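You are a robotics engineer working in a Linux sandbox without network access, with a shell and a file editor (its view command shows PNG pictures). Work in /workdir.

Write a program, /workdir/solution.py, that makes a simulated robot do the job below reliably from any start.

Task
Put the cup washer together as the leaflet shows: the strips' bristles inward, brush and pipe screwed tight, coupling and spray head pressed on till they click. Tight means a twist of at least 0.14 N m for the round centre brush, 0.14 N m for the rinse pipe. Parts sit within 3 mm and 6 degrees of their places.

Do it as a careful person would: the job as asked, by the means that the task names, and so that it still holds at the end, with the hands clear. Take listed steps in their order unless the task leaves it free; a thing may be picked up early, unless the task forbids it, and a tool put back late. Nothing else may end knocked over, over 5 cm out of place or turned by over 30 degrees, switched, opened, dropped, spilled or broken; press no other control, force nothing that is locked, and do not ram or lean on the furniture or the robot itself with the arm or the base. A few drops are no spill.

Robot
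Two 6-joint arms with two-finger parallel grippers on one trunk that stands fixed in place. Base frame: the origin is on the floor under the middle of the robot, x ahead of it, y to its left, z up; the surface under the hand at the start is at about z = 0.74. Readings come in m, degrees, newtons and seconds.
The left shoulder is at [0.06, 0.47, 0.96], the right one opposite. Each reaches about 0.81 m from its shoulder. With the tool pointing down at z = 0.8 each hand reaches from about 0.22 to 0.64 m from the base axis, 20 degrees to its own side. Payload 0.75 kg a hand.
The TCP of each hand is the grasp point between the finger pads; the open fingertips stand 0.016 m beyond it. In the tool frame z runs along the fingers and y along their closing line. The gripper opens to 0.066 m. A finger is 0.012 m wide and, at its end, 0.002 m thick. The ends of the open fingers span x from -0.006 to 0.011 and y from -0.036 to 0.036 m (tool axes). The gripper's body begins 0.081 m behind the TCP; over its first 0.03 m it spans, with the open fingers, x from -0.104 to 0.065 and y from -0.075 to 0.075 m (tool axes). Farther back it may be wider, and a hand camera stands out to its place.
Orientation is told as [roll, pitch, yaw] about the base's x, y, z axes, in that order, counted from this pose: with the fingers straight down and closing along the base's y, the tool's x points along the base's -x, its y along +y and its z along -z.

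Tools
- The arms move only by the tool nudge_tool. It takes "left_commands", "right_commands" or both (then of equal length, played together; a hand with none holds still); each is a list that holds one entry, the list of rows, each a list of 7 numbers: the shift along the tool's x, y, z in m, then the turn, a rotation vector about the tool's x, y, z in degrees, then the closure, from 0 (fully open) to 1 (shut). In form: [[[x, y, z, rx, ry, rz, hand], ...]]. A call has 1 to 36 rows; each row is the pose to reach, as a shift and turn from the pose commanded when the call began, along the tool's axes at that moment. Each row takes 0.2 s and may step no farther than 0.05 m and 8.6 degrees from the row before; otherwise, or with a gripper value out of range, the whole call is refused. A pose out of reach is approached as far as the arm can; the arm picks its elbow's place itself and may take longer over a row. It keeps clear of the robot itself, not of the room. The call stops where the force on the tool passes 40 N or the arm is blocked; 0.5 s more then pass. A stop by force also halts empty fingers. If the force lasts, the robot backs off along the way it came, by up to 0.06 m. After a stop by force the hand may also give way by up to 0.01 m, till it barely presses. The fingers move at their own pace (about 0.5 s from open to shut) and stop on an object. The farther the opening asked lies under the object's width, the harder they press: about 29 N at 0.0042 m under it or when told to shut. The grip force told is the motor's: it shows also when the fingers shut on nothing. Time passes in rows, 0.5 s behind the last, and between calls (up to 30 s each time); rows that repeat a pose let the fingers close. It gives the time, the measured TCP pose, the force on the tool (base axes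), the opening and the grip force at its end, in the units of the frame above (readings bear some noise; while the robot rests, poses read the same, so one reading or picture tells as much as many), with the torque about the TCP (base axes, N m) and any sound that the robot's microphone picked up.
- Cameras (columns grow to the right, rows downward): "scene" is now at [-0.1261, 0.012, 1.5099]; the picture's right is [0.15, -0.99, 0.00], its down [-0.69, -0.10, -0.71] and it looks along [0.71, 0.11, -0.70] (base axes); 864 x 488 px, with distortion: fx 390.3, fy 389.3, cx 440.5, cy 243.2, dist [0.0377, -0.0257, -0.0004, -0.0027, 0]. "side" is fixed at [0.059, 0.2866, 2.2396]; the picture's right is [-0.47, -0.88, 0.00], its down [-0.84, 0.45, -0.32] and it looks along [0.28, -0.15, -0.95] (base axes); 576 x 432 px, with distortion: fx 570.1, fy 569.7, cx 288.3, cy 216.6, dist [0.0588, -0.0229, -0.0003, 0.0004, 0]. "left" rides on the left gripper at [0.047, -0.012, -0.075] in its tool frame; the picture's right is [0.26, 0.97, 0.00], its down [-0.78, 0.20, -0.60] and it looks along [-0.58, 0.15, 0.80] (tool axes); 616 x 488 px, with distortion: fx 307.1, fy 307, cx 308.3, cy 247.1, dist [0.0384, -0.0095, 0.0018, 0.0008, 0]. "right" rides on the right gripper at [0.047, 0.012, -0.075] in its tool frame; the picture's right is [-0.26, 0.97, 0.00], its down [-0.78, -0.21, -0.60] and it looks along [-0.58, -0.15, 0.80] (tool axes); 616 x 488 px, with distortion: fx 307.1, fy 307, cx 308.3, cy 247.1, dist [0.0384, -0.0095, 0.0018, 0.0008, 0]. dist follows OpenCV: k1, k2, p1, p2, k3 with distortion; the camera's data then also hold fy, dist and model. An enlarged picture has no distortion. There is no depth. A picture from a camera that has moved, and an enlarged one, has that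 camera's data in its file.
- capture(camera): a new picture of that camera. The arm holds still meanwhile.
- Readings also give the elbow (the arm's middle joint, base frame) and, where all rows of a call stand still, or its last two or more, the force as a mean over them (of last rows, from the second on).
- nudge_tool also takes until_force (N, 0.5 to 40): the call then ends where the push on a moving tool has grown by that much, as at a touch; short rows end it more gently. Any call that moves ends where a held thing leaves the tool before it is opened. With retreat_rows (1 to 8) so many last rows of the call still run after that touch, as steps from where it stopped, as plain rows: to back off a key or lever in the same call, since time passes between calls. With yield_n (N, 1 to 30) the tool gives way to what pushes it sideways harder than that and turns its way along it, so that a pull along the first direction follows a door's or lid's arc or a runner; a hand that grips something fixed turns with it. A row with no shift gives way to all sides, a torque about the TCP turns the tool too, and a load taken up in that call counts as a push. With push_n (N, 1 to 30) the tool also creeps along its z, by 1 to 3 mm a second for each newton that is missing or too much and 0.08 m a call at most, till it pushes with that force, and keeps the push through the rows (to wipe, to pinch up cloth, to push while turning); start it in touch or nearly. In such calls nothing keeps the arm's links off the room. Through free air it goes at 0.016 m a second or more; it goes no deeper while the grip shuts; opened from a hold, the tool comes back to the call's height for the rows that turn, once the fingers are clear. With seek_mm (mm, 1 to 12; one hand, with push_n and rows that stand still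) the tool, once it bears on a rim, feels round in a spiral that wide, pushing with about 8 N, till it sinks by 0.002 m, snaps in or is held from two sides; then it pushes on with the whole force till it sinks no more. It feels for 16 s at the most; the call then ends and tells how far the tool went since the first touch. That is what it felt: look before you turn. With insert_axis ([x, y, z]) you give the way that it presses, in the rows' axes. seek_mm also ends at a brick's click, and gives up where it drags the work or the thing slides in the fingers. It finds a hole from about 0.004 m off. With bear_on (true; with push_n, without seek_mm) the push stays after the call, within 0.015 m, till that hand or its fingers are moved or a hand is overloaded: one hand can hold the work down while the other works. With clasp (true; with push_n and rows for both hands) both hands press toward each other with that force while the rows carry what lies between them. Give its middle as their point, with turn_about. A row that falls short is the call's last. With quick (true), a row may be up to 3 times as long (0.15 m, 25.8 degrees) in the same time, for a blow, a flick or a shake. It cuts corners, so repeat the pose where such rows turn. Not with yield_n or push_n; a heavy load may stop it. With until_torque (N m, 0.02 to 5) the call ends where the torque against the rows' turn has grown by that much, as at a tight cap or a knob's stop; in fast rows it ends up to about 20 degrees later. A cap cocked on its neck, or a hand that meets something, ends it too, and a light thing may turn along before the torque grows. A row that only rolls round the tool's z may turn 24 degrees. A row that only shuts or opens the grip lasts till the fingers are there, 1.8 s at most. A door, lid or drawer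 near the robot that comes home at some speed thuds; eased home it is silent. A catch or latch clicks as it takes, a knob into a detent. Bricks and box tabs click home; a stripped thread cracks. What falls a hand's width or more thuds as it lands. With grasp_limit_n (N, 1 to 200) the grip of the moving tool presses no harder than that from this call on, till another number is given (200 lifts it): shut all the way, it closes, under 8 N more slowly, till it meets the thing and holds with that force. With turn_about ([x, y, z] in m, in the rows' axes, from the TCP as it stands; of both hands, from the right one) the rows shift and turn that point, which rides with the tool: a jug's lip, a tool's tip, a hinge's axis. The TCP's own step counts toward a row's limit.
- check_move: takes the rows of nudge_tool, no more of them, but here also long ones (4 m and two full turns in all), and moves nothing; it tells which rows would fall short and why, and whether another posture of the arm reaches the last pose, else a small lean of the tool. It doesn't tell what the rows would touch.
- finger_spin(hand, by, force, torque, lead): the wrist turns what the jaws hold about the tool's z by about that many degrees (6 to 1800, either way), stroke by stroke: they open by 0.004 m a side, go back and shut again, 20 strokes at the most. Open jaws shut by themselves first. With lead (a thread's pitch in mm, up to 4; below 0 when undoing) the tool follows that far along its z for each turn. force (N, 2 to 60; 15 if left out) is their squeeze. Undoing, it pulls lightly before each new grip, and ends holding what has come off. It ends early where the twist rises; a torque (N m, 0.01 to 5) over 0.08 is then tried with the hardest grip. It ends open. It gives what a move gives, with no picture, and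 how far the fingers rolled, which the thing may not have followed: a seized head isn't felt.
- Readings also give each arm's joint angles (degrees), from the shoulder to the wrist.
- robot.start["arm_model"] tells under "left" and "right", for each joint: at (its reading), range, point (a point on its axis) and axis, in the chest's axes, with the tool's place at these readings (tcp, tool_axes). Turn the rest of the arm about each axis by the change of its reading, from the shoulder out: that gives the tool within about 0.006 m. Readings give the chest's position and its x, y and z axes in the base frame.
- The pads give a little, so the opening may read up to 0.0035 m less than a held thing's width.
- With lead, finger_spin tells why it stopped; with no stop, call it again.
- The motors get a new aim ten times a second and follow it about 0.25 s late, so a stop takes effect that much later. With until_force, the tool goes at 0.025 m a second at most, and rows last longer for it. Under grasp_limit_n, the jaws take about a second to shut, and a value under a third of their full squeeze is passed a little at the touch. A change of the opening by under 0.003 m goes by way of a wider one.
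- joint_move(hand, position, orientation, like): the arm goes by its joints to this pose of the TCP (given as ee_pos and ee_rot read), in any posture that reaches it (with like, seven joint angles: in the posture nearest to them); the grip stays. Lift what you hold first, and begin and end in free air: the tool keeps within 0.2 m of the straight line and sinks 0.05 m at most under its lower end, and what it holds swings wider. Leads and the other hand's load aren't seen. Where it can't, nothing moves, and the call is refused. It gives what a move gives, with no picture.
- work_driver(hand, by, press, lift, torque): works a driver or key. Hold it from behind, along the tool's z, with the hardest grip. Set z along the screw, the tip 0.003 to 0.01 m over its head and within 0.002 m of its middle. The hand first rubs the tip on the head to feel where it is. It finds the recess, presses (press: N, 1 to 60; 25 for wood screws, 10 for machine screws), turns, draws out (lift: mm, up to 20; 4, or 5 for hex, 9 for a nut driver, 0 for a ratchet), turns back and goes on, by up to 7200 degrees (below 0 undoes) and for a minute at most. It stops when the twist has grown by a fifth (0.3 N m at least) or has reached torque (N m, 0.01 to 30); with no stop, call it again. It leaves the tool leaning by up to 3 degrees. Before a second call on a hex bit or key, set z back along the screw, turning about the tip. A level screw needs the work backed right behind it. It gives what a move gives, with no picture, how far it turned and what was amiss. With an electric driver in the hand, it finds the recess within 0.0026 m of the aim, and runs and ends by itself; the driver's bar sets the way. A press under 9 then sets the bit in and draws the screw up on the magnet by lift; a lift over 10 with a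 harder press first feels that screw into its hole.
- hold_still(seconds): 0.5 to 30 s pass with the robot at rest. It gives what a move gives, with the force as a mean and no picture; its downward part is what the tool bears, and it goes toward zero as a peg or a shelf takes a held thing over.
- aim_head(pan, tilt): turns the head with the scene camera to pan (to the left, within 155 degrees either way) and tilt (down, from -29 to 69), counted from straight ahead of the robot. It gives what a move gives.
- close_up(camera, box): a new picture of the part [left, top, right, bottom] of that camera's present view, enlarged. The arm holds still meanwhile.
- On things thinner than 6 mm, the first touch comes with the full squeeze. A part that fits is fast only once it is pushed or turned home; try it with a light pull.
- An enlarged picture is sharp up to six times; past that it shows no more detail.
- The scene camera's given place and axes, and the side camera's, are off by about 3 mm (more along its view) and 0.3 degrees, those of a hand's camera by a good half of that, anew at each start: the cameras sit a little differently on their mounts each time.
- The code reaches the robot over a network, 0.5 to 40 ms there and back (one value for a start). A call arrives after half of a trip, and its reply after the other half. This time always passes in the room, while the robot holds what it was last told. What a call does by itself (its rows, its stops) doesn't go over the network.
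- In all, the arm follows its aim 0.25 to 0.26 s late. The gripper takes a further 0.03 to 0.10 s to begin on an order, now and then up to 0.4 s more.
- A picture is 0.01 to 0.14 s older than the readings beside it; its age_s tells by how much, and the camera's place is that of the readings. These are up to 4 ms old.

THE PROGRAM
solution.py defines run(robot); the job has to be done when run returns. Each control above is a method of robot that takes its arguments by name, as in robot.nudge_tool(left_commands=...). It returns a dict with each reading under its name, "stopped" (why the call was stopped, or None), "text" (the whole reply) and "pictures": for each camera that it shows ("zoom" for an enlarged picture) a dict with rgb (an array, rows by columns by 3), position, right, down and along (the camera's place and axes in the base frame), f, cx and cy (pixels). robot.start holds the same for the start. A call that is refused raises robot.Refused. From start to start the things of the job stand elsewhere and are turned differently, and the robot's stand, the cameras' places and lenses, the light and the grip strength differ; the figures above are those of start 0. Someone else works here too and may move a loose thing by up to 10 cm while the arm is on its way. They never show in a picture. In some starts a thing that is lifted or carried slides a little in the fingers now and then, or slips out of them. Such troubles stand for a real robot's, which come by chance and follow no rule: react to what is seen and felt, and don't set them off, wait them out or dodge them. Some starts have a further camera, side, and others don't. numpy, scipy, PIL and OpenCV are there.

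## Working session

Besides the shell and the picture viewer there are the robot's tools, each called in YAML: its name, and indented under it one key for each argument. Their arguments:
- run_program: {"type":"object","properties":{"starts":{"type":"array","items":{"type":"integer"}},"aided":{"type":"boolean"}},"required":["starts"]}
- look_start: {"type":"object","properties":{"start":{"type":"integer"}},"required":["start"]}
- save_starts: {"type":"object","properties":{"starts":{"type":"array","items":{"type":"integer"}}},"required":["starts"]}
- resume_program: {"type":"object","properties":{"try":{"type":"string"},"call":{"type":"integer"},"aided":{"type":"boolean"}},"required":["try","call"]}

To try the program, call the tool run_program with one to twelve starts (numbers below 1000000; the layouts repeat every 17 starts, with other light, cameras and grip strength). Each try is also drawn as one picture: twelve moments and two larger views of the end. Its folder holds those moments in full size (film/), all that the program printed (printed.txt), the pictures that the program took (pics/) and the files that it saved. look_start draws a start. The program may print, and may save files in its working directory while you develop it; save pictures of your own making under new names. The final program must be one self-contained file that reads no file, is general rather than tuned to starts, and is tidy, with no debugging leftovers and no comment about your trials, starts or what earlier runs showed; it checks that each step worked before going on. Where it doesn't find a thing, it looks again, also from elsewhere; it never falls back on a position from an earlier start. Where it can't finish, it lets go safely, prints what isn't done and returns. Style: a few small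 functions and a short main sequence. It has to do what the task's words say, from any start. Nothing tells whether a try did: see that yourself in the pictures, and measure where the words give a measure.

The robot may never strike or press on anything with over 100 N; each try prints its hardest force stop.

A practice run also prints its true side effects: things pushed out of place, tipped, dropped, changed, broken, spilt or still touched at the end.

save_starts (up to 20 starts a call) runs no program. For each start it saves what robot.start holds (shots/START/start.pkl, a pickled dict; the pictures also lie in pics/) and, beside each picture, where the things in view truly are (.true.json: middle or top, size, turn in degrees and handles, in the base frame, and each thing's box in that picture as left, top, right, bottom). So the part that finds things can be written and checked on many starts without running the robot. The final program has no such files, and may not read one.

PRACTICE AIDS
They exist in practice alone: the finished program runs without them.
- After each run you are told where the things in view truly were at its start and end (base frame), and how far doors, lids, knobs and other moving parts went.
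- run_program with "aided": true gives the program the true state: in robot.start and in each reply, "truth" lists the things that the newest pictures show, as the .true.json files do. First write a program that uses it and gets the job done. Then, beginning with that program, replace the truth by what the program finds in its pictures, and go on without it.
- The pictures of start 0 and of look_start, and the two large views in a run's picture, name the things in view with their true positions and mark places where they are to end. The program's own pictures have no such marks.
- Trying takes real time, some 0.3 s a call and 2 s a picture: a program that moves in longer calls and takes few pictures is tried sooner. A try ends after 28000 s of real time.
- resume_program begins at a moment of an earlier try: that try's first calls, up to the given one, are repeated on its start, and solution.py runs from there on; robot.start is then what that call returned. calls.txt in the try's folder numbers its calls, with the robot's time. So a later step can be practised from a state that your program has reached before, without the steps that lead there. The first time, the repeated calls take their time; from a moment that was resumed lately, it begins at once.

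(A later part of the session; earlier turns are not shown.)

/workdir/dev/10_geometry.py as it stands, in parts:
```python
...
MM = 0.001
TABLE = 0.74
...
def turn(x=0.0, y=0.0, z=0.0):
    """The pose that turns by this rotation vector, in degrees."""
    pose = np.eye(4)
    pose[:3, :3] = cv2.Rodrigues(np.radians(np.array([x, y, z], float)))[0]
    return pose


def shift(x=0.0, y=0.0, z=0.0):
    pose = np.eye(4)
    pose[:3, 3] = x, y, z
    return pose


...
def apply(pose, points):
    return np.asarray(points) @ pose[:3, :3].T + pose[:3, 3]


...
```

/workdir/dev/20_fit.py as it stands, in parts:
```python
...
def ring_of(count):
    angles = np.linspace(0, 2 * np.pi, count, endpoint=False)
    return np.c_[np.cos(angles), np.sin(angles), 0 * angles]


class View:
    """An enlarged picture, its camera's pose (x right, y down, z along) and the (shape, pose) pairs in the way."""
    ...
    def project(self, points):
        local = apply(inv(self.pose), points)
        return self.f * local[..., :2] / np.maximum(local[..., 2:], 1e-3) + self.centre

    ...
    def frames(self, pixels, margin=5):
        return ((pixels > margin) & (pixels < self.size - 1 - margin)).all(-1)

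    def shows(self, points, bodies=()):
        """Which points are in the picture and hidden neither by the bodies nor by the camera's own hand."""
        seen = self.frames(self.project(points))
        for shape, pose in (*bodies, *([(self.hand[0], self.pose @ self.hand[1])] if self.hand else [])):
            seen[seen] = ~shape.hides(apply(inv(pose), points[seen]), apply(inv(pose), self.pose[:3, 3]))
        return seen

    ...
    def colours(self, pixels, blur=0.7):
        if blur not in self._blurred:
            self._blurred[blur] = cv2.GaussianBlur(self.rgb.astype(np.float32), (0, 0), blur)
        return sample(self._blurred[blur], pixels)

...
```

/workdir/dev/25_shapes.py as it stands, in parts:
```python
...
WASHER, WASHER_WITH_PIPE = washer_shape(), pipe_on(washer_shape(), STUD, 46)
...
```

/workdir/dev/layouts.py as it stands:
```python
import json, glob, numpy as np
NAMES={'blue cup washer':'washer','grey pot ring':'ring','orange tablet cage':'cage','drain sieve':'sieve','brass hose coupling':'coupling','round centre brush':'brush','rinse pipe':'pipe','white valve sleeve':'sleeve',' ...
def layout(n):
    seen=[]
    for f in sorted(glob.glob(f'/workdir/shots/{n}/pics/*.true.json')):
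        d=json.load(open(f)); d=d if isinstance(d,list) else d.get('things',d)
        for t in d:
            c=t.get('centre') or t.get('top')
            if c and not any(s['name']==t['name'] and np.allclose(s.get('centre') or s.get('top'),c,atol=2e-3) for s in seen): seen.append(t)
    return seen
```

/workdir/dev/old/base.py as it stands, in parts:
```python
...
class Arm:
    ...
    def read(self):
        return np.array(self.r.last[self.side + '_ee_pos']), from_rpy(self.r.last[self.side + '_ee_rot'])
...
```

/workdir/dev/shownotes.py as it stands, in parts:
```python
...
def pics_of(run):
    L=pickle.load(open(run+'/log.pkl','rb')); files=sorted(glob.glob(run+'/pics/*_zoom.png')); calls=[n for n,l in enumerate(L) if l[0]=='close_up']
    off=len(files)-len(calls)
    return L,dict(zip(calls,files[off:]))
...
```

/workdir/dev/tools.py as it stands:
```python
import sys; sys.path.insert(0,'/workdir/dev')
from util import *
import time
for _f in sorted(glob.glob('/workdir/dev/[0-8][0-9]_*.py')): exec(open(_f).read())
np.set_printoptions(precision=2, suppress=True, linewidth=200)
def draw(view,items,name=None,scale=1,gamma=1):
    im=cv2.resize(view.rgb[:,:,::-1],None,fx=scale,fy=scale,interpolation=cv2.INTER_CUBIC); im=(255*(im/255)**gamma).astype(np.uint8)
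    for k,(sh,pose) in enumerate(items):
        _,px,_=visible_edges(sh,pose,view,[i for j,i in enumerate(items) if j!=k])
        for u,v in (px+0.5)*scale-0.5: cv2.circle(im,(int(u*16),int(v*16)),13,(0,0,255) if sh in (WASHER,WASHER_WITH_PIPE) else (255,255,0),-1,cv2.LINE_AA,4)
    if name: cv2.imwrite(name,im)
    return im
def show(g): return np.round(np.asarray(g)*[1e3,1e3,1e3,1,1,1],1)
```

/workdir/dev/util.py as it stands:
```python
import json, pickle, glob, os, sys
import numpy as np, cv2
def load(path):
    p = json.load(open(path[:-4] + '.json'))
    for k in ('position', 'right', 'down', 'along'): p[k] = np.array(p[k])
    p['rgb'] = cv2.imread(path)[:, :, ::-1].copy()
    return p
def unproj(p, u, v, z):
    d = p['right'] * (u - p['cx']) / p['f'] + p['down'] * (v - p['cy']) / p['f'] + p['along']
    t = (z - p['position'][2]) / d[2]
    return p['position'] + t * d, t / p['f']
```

View /workdir/view/a.png

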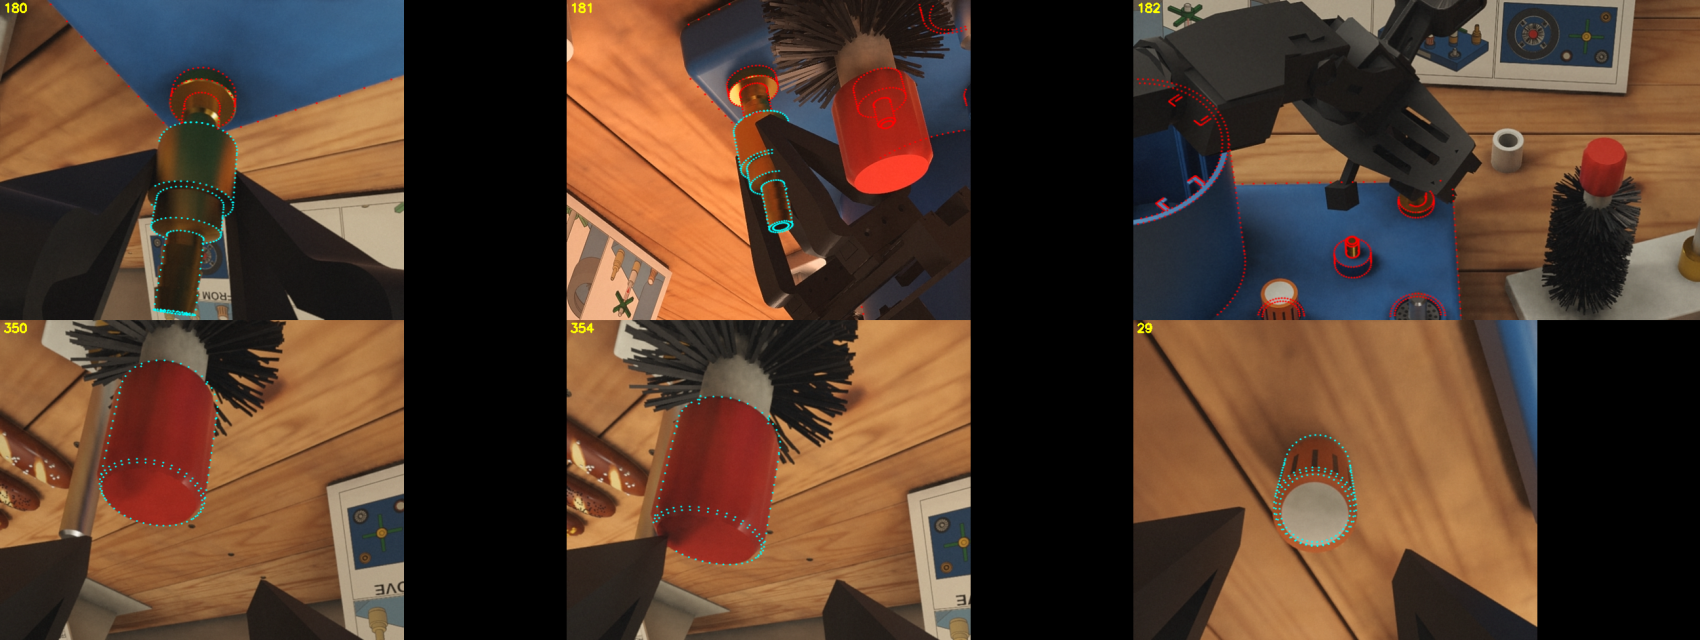

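```bash
cd /workdir && python3 - <<'E'
import pickle,numpy as np,re
L=pickle.load(open('/workdir/runs/017_start33/log.pkl','rb'))
for n in list(range(351,360))+list(range(513,518))+list(range(531,537)):
    r=L[n][2]; s='left' if 'left_commands' in L[n][1] else 'right'
    if L[n][0]=='nudge_tool': print(n,r[s+'_ee_pos'],r[s+'_joint angles'],r[s+'_contact_force'],r[s+'_gripper_width'],np.round(L[n][1][s+'_commands'][0][-1],3), ' | '.join(l for l in r['text'].split('\n') if not re.match(r'(t:|left|right|chest|head pan)', l))[:200])
    else: print(n,L[n][0])
E
tail -5 runs/017_start33/detail.txt | cut -c1-200; ls runs/017_start33/film
```

```text
351 [0.4405, -0.1225, 0.9247] [58.4, 53.0, 0.0, 40.1, -5.4, 46.7, 5.9] [1.2, -2.0, 4.6] 0.0419 [ 0.008 -0.003  0.013 -0.041 -0.795  0.423  0.364] stops so far: 3, the hardest at 40 N
352 [0.4395, -0.121, 0.9246] [58.4, 52.5, 0.0, 41.0, -5.4, 46.4, 5.6] [2.1, -2.1, 4.1] 0.0419 [ 0.    -0.    -0.     0.237  0.066  0.066  0.364] stops so far: 3, the hardest at 40 N
353 [0.4387, -0.1217, 0.925] [58.4, 52.9, 0.0, 40.1, -5.0, 47.4, 5.1] [0.8, 0.2, 1.9] 0.0419 [-0.001  0.     0.     0.231 -0.017  0.051  0.364] stops so far: 3, the hardest at 40 N
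354 close_up
355 [0.4384, -0.1308, 0.9238] [58.8, 53.8, 0.0, 39.4, -5.0, 45.0, 5.4] [-1.5, -0.7, 9.0] 0.0422 [ 0.014 -0.004  0.02  -0.073  0.385  0.527  0.364] stops so far: 3, the hardest at 40 N
356 [0.4376, -0.132, 0.9235] [58.8, 53.7, 0.0, 39.8, -4.7, 44.4, 5.2] [-0.7, 0.5, 12.2] 0.0422 [ 0.005 -0.001  0.004  0.25   0.592  0.127  0.364] stops so far: 3, the hardest at 40 N
357 [0.4352, -0.1328, 0.9232] [59.0, 53.5, 0.0, 40.3, -4.6, 44.0, 5.2] [0.8, -2.9, 15.6] 0.0422 [ 0.007 -0.001  0.005  0.23   0.94   0.13   0.364] stops so far: 3, the hardest at 40 N
358 [0.4346, -0.1331, 0.924] [59.1, 53.3, 0.0, 40.6, -4.6, 43.8, 4.9] [-1.5, 0.9, 14.3] 0.0 [0. 0. 0. 0. 0. 0. 1.] stops so far: 3, the hardest at 40 N
359 [0.4363, -0.1324, 0.9244] [59.3, 53.3, 0.0, 40.6, -6.6, 43.8, 6.7] [0.0, -0.9, 10.0] 0.0 [-0.013  0.002 -0.01  -1.246 -1.974 -0.883  1.   ] stops so far: 3, the hardest at 40 N
513 [0.6001, 0.3038, 0.9133] [19.3, 37.0, 0.0, 63.8, -6.6, 67.1, 32.5] [1.1, -0.4, 10.5] 0.0399 [ 0.002  0.001  0.019 -0.142 -0.453  0.529  0.394] stops so far: 3, the hardest at 40 N
514 [0.6012, 0.3044, 0.9133] [19.1, 37.0, 0.0, 63.8, -6.4, 66.8, 32.1] [1.4, -0.1, 11.6] 0.0399 [ 0.001  0.001  0.002 -0.026  0.217  0.084  0.394] stops so far: 3, the hardest at 40 N
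515 [0.6014, 0.3054, 0.9132] [19.1, 36.9, 0.0, 64.0, -6.6, 66.8, 32.1] [1.7, -0.5, 13.7] 0.0399 [ 0.002  0.001  0.003 -0.205  0.357  0.045  0.394] stops so far: 3, the hardest at 40 N
516 [0.6013, 0.3099, 0.9144] [18.6, 36.8, 0.0, 64.1, -6.6, 67.0, 32.1] [1.0, 0.9, 13.3] 0.0 [0. 0. 0. 0. 0. 0. 1.] stops so far: 3, the hardest at 40 N
517 [0.6023, 0.3104, 0.9148] [18.6, 36.9, 0.0, 63.7, -6.7, 67.3, 32.3] [-4.4, 1.8, 1.5] 0.0 [-0.012  0.    -0.015  0.901 -2.058 -0.785  1.   ] stops so far: 3, the hardest at 40 N
531 [0.4613, -0.2169, 0.8595] [21.3, 38.8, 0.0, 75.5, 27.2, 80.4, -120.5] [-0.1, -0.1, 0.1] 0.0297 [-0.001 -0.    -0.    -0.005  0.006 -0.014  0.545] stops so far: 3, the hardest at 40 N
532 [0.4618, -0.2167, 0.8594] [21.3, 38.8, 0.0, 75.6, 27.3, 80.2, -120.5] [1.4, 0.8, 0.8] 0.0129 [ 0. -0.  0.  0.  0.  0.  1.] stops so far: 3, the hardest at 40 N
533 [0.4616, -0.2163, 0.8862] [21.3, 36.9, 0.0, 73.6, 27.0, 84.1, -118.6] [2.0, 1.4, -0.7] 0.0129 [-0.015  0.    -0.027  0.182 -0.027  0.02   1.   ] stops so far: 3, the hardest at 40 N
534 [0.4612, -0.2157, 1.0749] [21.4, 33.9, 0.0, 42.1, 29.9, 114.2, -102.5] [3.5, 1.7, 1.1] 0.0 [-0.093  0.003 -0.158 -0.487 -0.237 -0.502  1.   ] heard: thud | stops so far: 3, the hardest at 40 N | stopped in row 11 (right hand): the held thing left the tool; the commanded pose is now the measured one
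535 [0.4146, 0.0692, 0.9283] [55.5, 42.1, 0.0, 56.2, 4.9, 50.7, -6.5] [-1.0, -1.4, -0.1] 0.0 [-0.135 -0.172  0.237 37.717 -4.139 63.957  1.   ] stops so far: 3, the hardest at 40 N
536 [0.1949, 0.2292, 1.0104] [88.1, -32.5, 0.0, 141.6, -50.3, 55.5, 82.6] [0.2, 0.6, -0.6] 0.066 [  0.191  -0.292   0.065  17.435 -46.776  48.288   0.   ] stops so far: 3, the hardest at 40 N
525  spot pipe 0.93 [1.6 -3 1.4 -0.2 -0 -0]
529  spot pipe 0.92 [0.6 -0.8 0.2 -0.3 -0.3 0]
532  width 0.0129 0.014
537  held 0.23 [1.6 5.2 1.3 1.2 -0.9 0.1]TROUBLE the pipe is not seen in the fingers
   TRUE rinse pipe xy [342 104] foot 16 tilt 0 yaw -120.0
00_0s.png
01_41s.png
02_65s.png
03_105s.png
04_145s.png
05_182s.png
06_260s.png
07_323s.png
08_449s.png
09_624s.png
10_695s.png
11_791s.png
```

```bash
cd /workdir
ls runs/017_start33/pics | head -12; python3 - <<'E'
import cv2,glob,numpy as np
f=sorted(glob.glob('/workdir/runs/017_start33/pics/*_zoom.png'))
ims=[cv2.imread(x) for x in f[:3]]+[cv2.resize(cv2.imread(f[19]),(616,488))]
print([i.shape for i in ims])
ims[3]=np.pad(ims[3],((0,0),(0,864-616),(0,0)))
cv2.imwrite('/workdir/view/a.png',np.vstack([np.hstack(ims[1:3]),np.hstack([ims[0],ims[3]])]))
E
```

```text
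000_left.json
000_left.png
000_right.json
000_right.png
000_scene.json
000_scene.png
000_side.json
000_side.png
005_zoom.json
005_zoom.png
006_zoom.json
006_zoom.png
[(486, 864, 3), (486, 864, 3), (486, 864, 3), (488, 616, 3)]Traceback (most recent call last):
  File "<stdin>", line 6, in <module>
    return _nx.concatenate(arrs, 1, dtype=dtype, casting=casting)
           ~~~~~~~~~~~~~~~^^^^^^^^^^^^^^^^^^^^^^^^^^^^^^^^^^^^^^^
ValueError: all the input array dimensions except for the concatenation axis must match exactly, but along dimension 0, the array at index 0 has size 486 and the array at index 1 has size 488
```

```bash
cd /workdir && python3 - <<'E'
import cv2,glob,numpy as np
f=sorted(glob.glob('/workdir/runs/017_start33/pics/*_zoom.png'))
ims=[cv2.imread(x) for x in f[:3]]+[cv2.imread(f[19])[:486]]
ims[3]=np.pad(ims[3],((0,0),(0,864-616),(0,0)))
cv2.imwrite('/workdir/view/a.png',np.vstack([np.hstack(ims[1:3]),np.hstack([ims[0],ims[3]])]))
E
```

```text
(no output)
```

View /workdir/view/a.png

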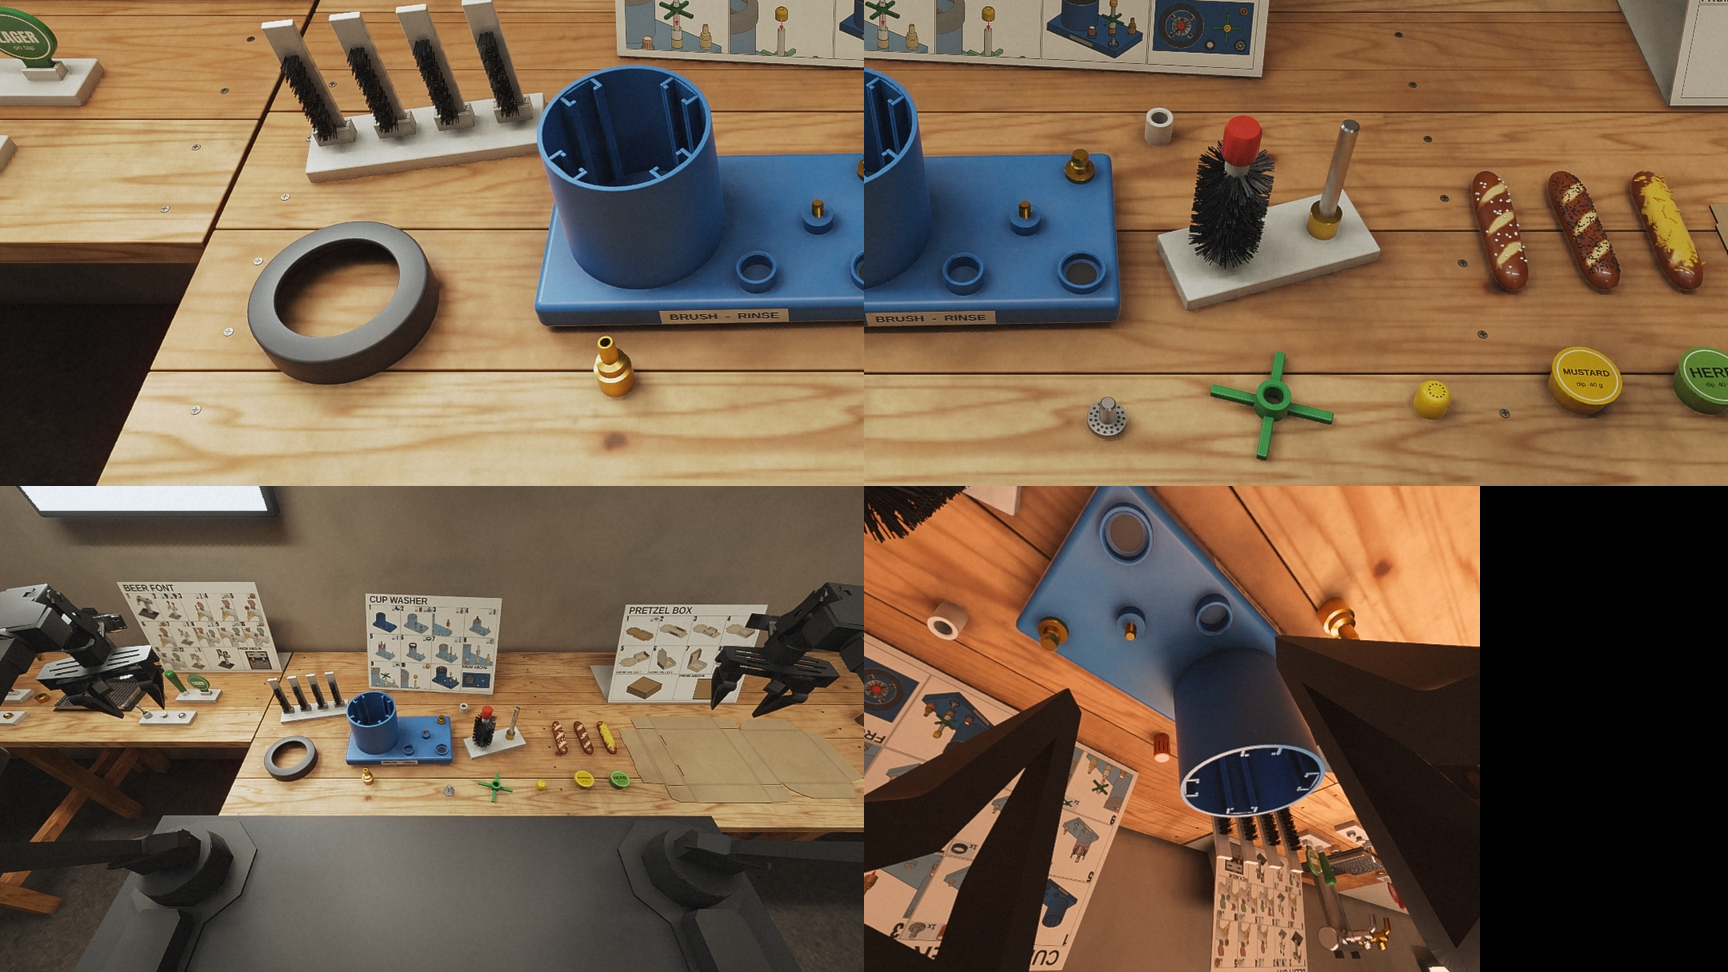

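```bash
cd /workdir && cat > dev/colours.py <<'E'
from tools import *
from layouts import *
TRUE = {'cage': 'tablet cage', 'sieve': 'sieve', 'coupling': 'coupling', 'brush': 'centre brush', 'strip': 'brush strip', 'ring': 'pot ring', 'pipe': 'rinse pipe', 'sleeve': 'valve sleeve', 'rest': 'cup rest', 'head': 'spray head'}
def tposes(things, name):
    ts = [t for t in things if TRUE[name] in t['name'] and 'holder' not in t['name']]
    return [shift(*t['centre'][:2], t['foot_top_z'][0]) @ turn(z=t['yaw'] - 90 * (name == 'strip')) @ shift(x=-0.009 * (name == 'strip')) for t in ts]
def undist(p):
    K = np.array([[p['f'], 0, p['cx']], [0, p.get('fy', p['f']), p['cy']], [0, 0, 1]]); K2 = K.copy(); K2[1, 1] = p['f']
    return dict(p, rgb=cv2.undistort(p['rgb'], K, np.array(p['dist']), None, K2)) if p.get('dist') else p
M = {'cage orange': ('cage', [(0, 0, 8)]), 'cage white': ('cage', [(0, 0, 38)]), 'sieve': ('sieve', [(0, 0, 5), (0, 0, 15), (9, 0, 5), (-9, 0, 5)]), 'coupling': ('coupling', [(0, 0, 5), (0, 0, 15), (0, 0, 25)]),
     'bristle': ('brush', [(0, 0, 40), (0, 0, 60)]), 'knob': ('brush', [(0, 0, 140)]), 'strip top': ('strip', [(0, 0, 130)]), 'strip br': ('strip', [(10, 0, 50), (10, 0, 80)]), 'ring': ('ring', list(57 * ring_of(8) + (0, 0, 32))),
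     'nut': ('pipe', [(0, 0, 8)]), 'tube': ('pipe', [(0, 0, 70), (0, 0, 100)]), 'sleeve': ('sleeve', [(0, 0, 5)]), 'rest': ('rest', [(0, 0, 0)]), 'head': ('head', [(0, 0, 12)])}
if __name__ == '__main__':
    out = {k: [] for k in M}; woods = []; spread = []
    for n in range(17):
        v = View(undist(load(f'shots/{n}/pics/000_scene.png'))); things = layout(n)
        g = np.stack(np.meshgrid(np.linspace(0.3, 0.7, 30), np.linspace(-0.35, 0.45, 60), [TABLE]), -1).reshape(1, -1, 3)
        c = v.colours(v.project(g))[0]; wood = np.median(c, 0); woods.append(wood)
        def rel(c): l = np.log((c + 12) / (wood + 12)); return np.c_[l[:, 0] - l[:, 1], l[:, 2] - l[:, 1], l[:, 1]]
        spread.append(np.percentile(rel(c), [25, 75], axis=0))
        W = [t for t in things if 'cup washer' in t['name']][0]; W = shift(*W['centre'][:2], TABLE) @ turn(z=W['yaw'])
        for k, (name, pts) in M.items():
            for pose in tposes(things, name):
                P = apply(pose, np.array(pts) * MM)
                if v.shows(P, [(WASHER, W)]).all(): out[k].append(np.median(rel(v.colours(v.project(P)[None])[0]), 0))
    print(np.array(woods).astype(int).tolist()); print(np.mean(spread, 0))
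    for k, a in out.items(): print(f'{k:12}', len(a), np.median(a, 0), np.percentile(a, 12, axis=0), np.percentile(a, 88, axis=0))
E
python3 dev/colours.py
```

```text
[[159, 117, 83], [152, 114, 82], [146, 116, 86], [149, 123, 100], [189, 145, 114], [182, 144, 109], [154, 112, 90], [164, 119, 93], [175, 129, 97], [152, 108, 80], [162, 126, 101], [179, 138, 104], [190, 139, 101], [176, 133, 100], [141, 111, 86], [163, 129, 96], [155, 124, 99]]
[[-0.21 -0.08 -0.32]
 [ 0.03  0.2   0.21]]
cage orange  15 [ 0.44 -0.3  -0.71] [ 0.38 -0.42 -0.86] [ 0.49 -0.21 -0.54]
cage white   16 [-0.17  0.16  0.46] [-0.21  0.08  0.25] [-0.06  0.2   0.55]
sieve        16 [-0.14  0.15 -0.14] [-0.19  0.12 -0.27] [-0.1   0.22 -0.06]
coupling     17 [ 0.01 -0.41  0.06] [-0.04 -0.62 -0.07] [ 0.06 -0.28  0.21]
bristle      17 [-0.22  0.24 -1.34] [-0.25  0.18 -1.47] [-0.2   0.26 -1.17]
knob         17 [ 0.78  0.06 -0.87] [-0.16  0.02 -1.11] [ 0.86  0.19 -0.52]
strip top    68 [-0.14  0.15  0.03] [-0.21  0.06 -0.15] [-0.08  0.21  0.52]
strip br     68 [-0.13  0.16 -1.15] [-0.18  0.1  -1.34] [-0.04  0.21 -0.9 ]
ring         17 [-0.23  0.24  0.22] [-0.26  0.21  0.1 ] [-0.21  0.27  0.32]
nut          17 [ 0.03 -0.41 -0.32] [-0.12 -0.53 -0.89] [ 0.06  0.2  -0.1 ]
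tube         17 [ 0.02 -0.07 -0.22] [-0.11 -0.15 -1.2 ] [ 0.09  0.16 -0.03]
sleeve       17 [-0.07  0.08 -0.1 ] [-0.18  0.02 -0.31] [-0.02  0.16  0.26]
rest         17 [-0.74 -0.25 -0.19] [-0.85 -0.35 -0.53] [-0.63 -0.22  0.  ]
head         17 [-0.09 -0.66  0.28] [-0.13 -0.86 -0.09] [ 0.03 -0.53  0.44]
```

```bash
cd /workdir
python3 - <<'E'
s=open('dev/colours.py').read()
s=s.replace("wood = np.median(c, 0);","wood = np.median(c[c[:, 0] > 1.4 * c[:, 2]], 0); c = c[c[:, 0] > 1.4 * c[:, 2]];").replace("[25, 75]","[5, 95]")
s+='''
    from shownotes import pics_of
    run = 'runs/017_start33'; L, files = pics_of(run); things = layout(16)
    for n in sorted(files)[:3] + [k for k in sorted(files) if L[k][1]['camera'] != 'scene'][:2]:
        v = View(load(files[n])); px = v.project(g); c = v.colours(px)[0][v.frames(px[0])]; c = c[c[:, 0] > 1.4 * c[:, 2]]; wood = np.median(c, 0)
        print(n, L[n][1]['camera'], wood, np.percentile(rel(c), [5, 95], axis=0).ravel())
        if L[n][1]['camera'] == 'scene' and n != sorted(files)[0]:
            for k, (name, pts) in M.items():
                for pose in tposes(things, name)[:1]:
                    P = apply(pose, np.array(pts) * MM)
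                    if v.frames(v.project(P)).all(): print('    ', k, np.median(rel(v.colours(v.project(P)[None])[0]), 0))
'''
open('dev/colours.py','w').write(s)
E
python3 dev/colours.py
```

```text
[[174, 121, 80], [167, 119, 75], [165, 121, 80], [162, 131, 92], [200, 149, 104], [189, 147, 100], [163, 118, 81], [175, 121, 85], [193, 137, 95], [171, 116, 77], [170, 126, 90], [189, 137, 93], [199, 145, 96], [186, 138, 95], [154, 117, 80], [182, 137, 95], [174, 131, 93]]
[[-0.15 -0.06 -0.77]
 [ 0.06  0.16  0.33]]
cage orange  15 [ 0.42 -0.2  -0.75] [ 0.34 -0.31 -0.91] [ 0.46 -0.12 -0.59]
cage white   16 [-0.21  0.27  0.42] [-0.25  0.17  0.23] [-0.09  0.3   0.5 ]
sieve        16 [-0.18  0.26 -0.18] [-0.21  0.23 -0.33] [-0.15  0.29 -0.1 ]
coupling     17 [-0.04 -0.33  0.02] [-0.07 -0.52 -0.12] [ 0.01 -0.15  0.14]
bristle      17 [-0.27  0.33 -1.37] [-0.28  0.3  -1.5 ] [-0.23  0.35 -1.22]
knob         17 [ 0.74  0.16 -0.89] [-0.18  0.12 -1.16] [ 0.82  0.29 -0.59]
strip top    68 [-0.18  0.25  0.02] [-0.24  0.16 -0.18] [-0.12  0.31  0.47]
strip br     68 [-0.17  0.26 -1.19] [-0.22  0.2  -1.37] [-0.09  0.3  -0.9 ]
ring         17 [-0.28  0.34  0.2 ] [-0.29  0.31  0.06] [-0.25  0.36  0.27]
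nut          17 [-0.01 -0.31 -0.33] [-0.19 -0.42 -0.95] [ 0.02  0.3  -0.15]
tube         17 [-0.02  0.02 -0.25] [-0.18 -0.04 -1.25] [ 0.05  0.26 -0.08]
sleeve       17 [-0.11  0.17 -0.12] [-0.21  0.12 -0.34] [-0.06  0.26  0.22]
rest         17 [-0.79 -0.16 -0.24] [-0.88 -0.27 -0.57] [-0.64 -0.1  -0.03]
head         17 [-0.13 -0.57  0.26] [-0.18 -0.75 -0.11] [-0.01 -0.44  0.4 ]
4 scene [172.06 126.76  80.58] [-0.15 -0.07 -0.65  0.07  0.2   0.3 ]
5 scene [177.12 131.24  83.57] [-0.16 -0.07 -1.09  0.06  0.22  0.28]
     cage orange [-0.62  0.78 -1.12]
     cage white [-0.64  0.78 -1.07]
     coupling [-0.19  0.08  0.42]
     strip top [-0.12  0.17 -0.19]
     strip br [-0.17  0.34 -1.36]
     ring [-0.29  0.38  0.12]
6 scene [152.96 106.4   64.43] [-0.15 -0.04 -0.53  0.07  0.17  0.29]
     sieve [-0.24  0.32 -0.14]
     bristle [-0.32  0.43 -1.3 ]
     knob [ 0.85  0.2  -0.87]
     nut [-0.05 -0.43 -0.08]
     tube [-0.11  0.2  -0.21]
     sleeve [-0.14  0.21 -0.03]
     rest [-0.94 -0.18 -0.03]
     head [-0.18 -0.73  0.37]
23 left [160.95 109.71  65.65] [-0.17 -0.07 -1.04  0.06  0.27  0.35]
26 right [158.71  87.19  48.8 ] [-0.29 -0.11 -1.19  0.05  0.35  0.48]
```

```bash
cd /workdir && ls -la dev && wc -l dev/*.py
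```

```text
total 160
drwxr-xr-x 3 agent agent  4096 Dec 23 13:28 .
drwxr-xr-x 9 agent agent  4096 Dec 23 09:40 ..
-rw-r--r-- 1 agent agent  1743 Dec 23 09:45 10_geometry.py
-rw-r--r-- 1 agent agent 13479 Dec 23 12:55 20_fit.py
-rw-r--r-- 1 agent agent  2985 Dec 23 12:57 25_shapes.py
-rw-r--r-- 1 agent agent  3099 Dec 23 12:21 30_kin.py
-rw-r--r-- 1 agent agent  4313 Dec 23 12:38 40_arm.py
-rw-r--r-- 1 agent agent  5718 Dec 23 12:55 45_rig.py
-rw-r--r-- 1 agent agent  5408 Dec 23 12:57 50_plan.py
-rw-r--r-- 1 agent agent 10995 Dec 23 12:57 60_skills.py
-rw-r--r-- 1 agent agent  3037 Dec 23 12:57 begin.py
-rwxr-xr-x 1 agent agent   324 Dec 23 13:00 build.sh
-rw-r--r-- 1 agent agent  5162 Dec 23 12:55 calib.py
-rw-r--r-- 1 agent agent  3401 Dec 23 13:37 colours.py
-rw-r--r-- 1 agent agent  3996 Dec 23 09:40 e6.py
-rw-r--r-- 1 agent agent  2093 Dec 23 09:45 e7.py
-rw-r--r-- 1 agent agent  2563 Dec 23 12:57 e8.py
-rw-r--r-- 1 agent agent   503 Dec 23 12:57 e9.py
-rw-r--r-- 1 agent agent   748 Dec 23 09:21 layouts.py
-rw-r--r-- 1 agent agent  2771 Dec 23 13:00 log.py
-rw-r--r-- 1 agent agent   708 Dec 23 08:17 mont.py
-rw-r--r-- 1 agent agent   762 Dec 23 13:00 names.py
drwxr-xr-x 2 agent agent  4096 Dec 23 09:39 old
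-rw-r--r-- 1 agent agent  1123 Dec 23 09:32 plot.py
-rw-r--r-- 1 agent agent  1476 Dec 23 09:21 plot_layouts.py
-rw-r--r-- 1 agent agent  1587 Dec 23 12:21 shownotes.py
-rw-r--r-- 1 agent agent  1695 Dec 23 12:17 stiff.py
-rw-r--r-- 1 agent agent   478 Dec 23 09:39 t_find.py
-rw-r--r-- 1 agent agent  1140 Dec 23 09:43 t_parts.py
-rw-r--r-- 1 agent agent   801 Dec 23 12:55 tools.py
-rw-r--r-- 1 agent agent   460 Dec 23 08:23 util.py
   71 dev/10_geometry.py
  251 dev/20_fit.py
   61 dev/25_shapes.py
   62 dev/30_kin.py
   90 dev/40_arm.py
  105 dev/45_rig.py
  113 dev/50_plan.py
  234 dev/60_skills.py
   48 dev/begin.py
   67 dev/calib.py
   38 dev/colours.py
   58 dev/e6.py
   37 dev/e7.py
   42 dev/e8.py
   11 dev/e9.py
   10 dev/layouts.py
   47 dev/log.py
   15 dev/mont.py
   14 dev/names.py
   15 dev/plot.py
   22 dev/plot_layouts.py
   20 dev/shownotes.py
   26 dev/stiff.py
    6 dev/t_find.py
   15 dev/t_parts.py
   13 dev/tools.py
   11 dev/util.py
 1502 total
```

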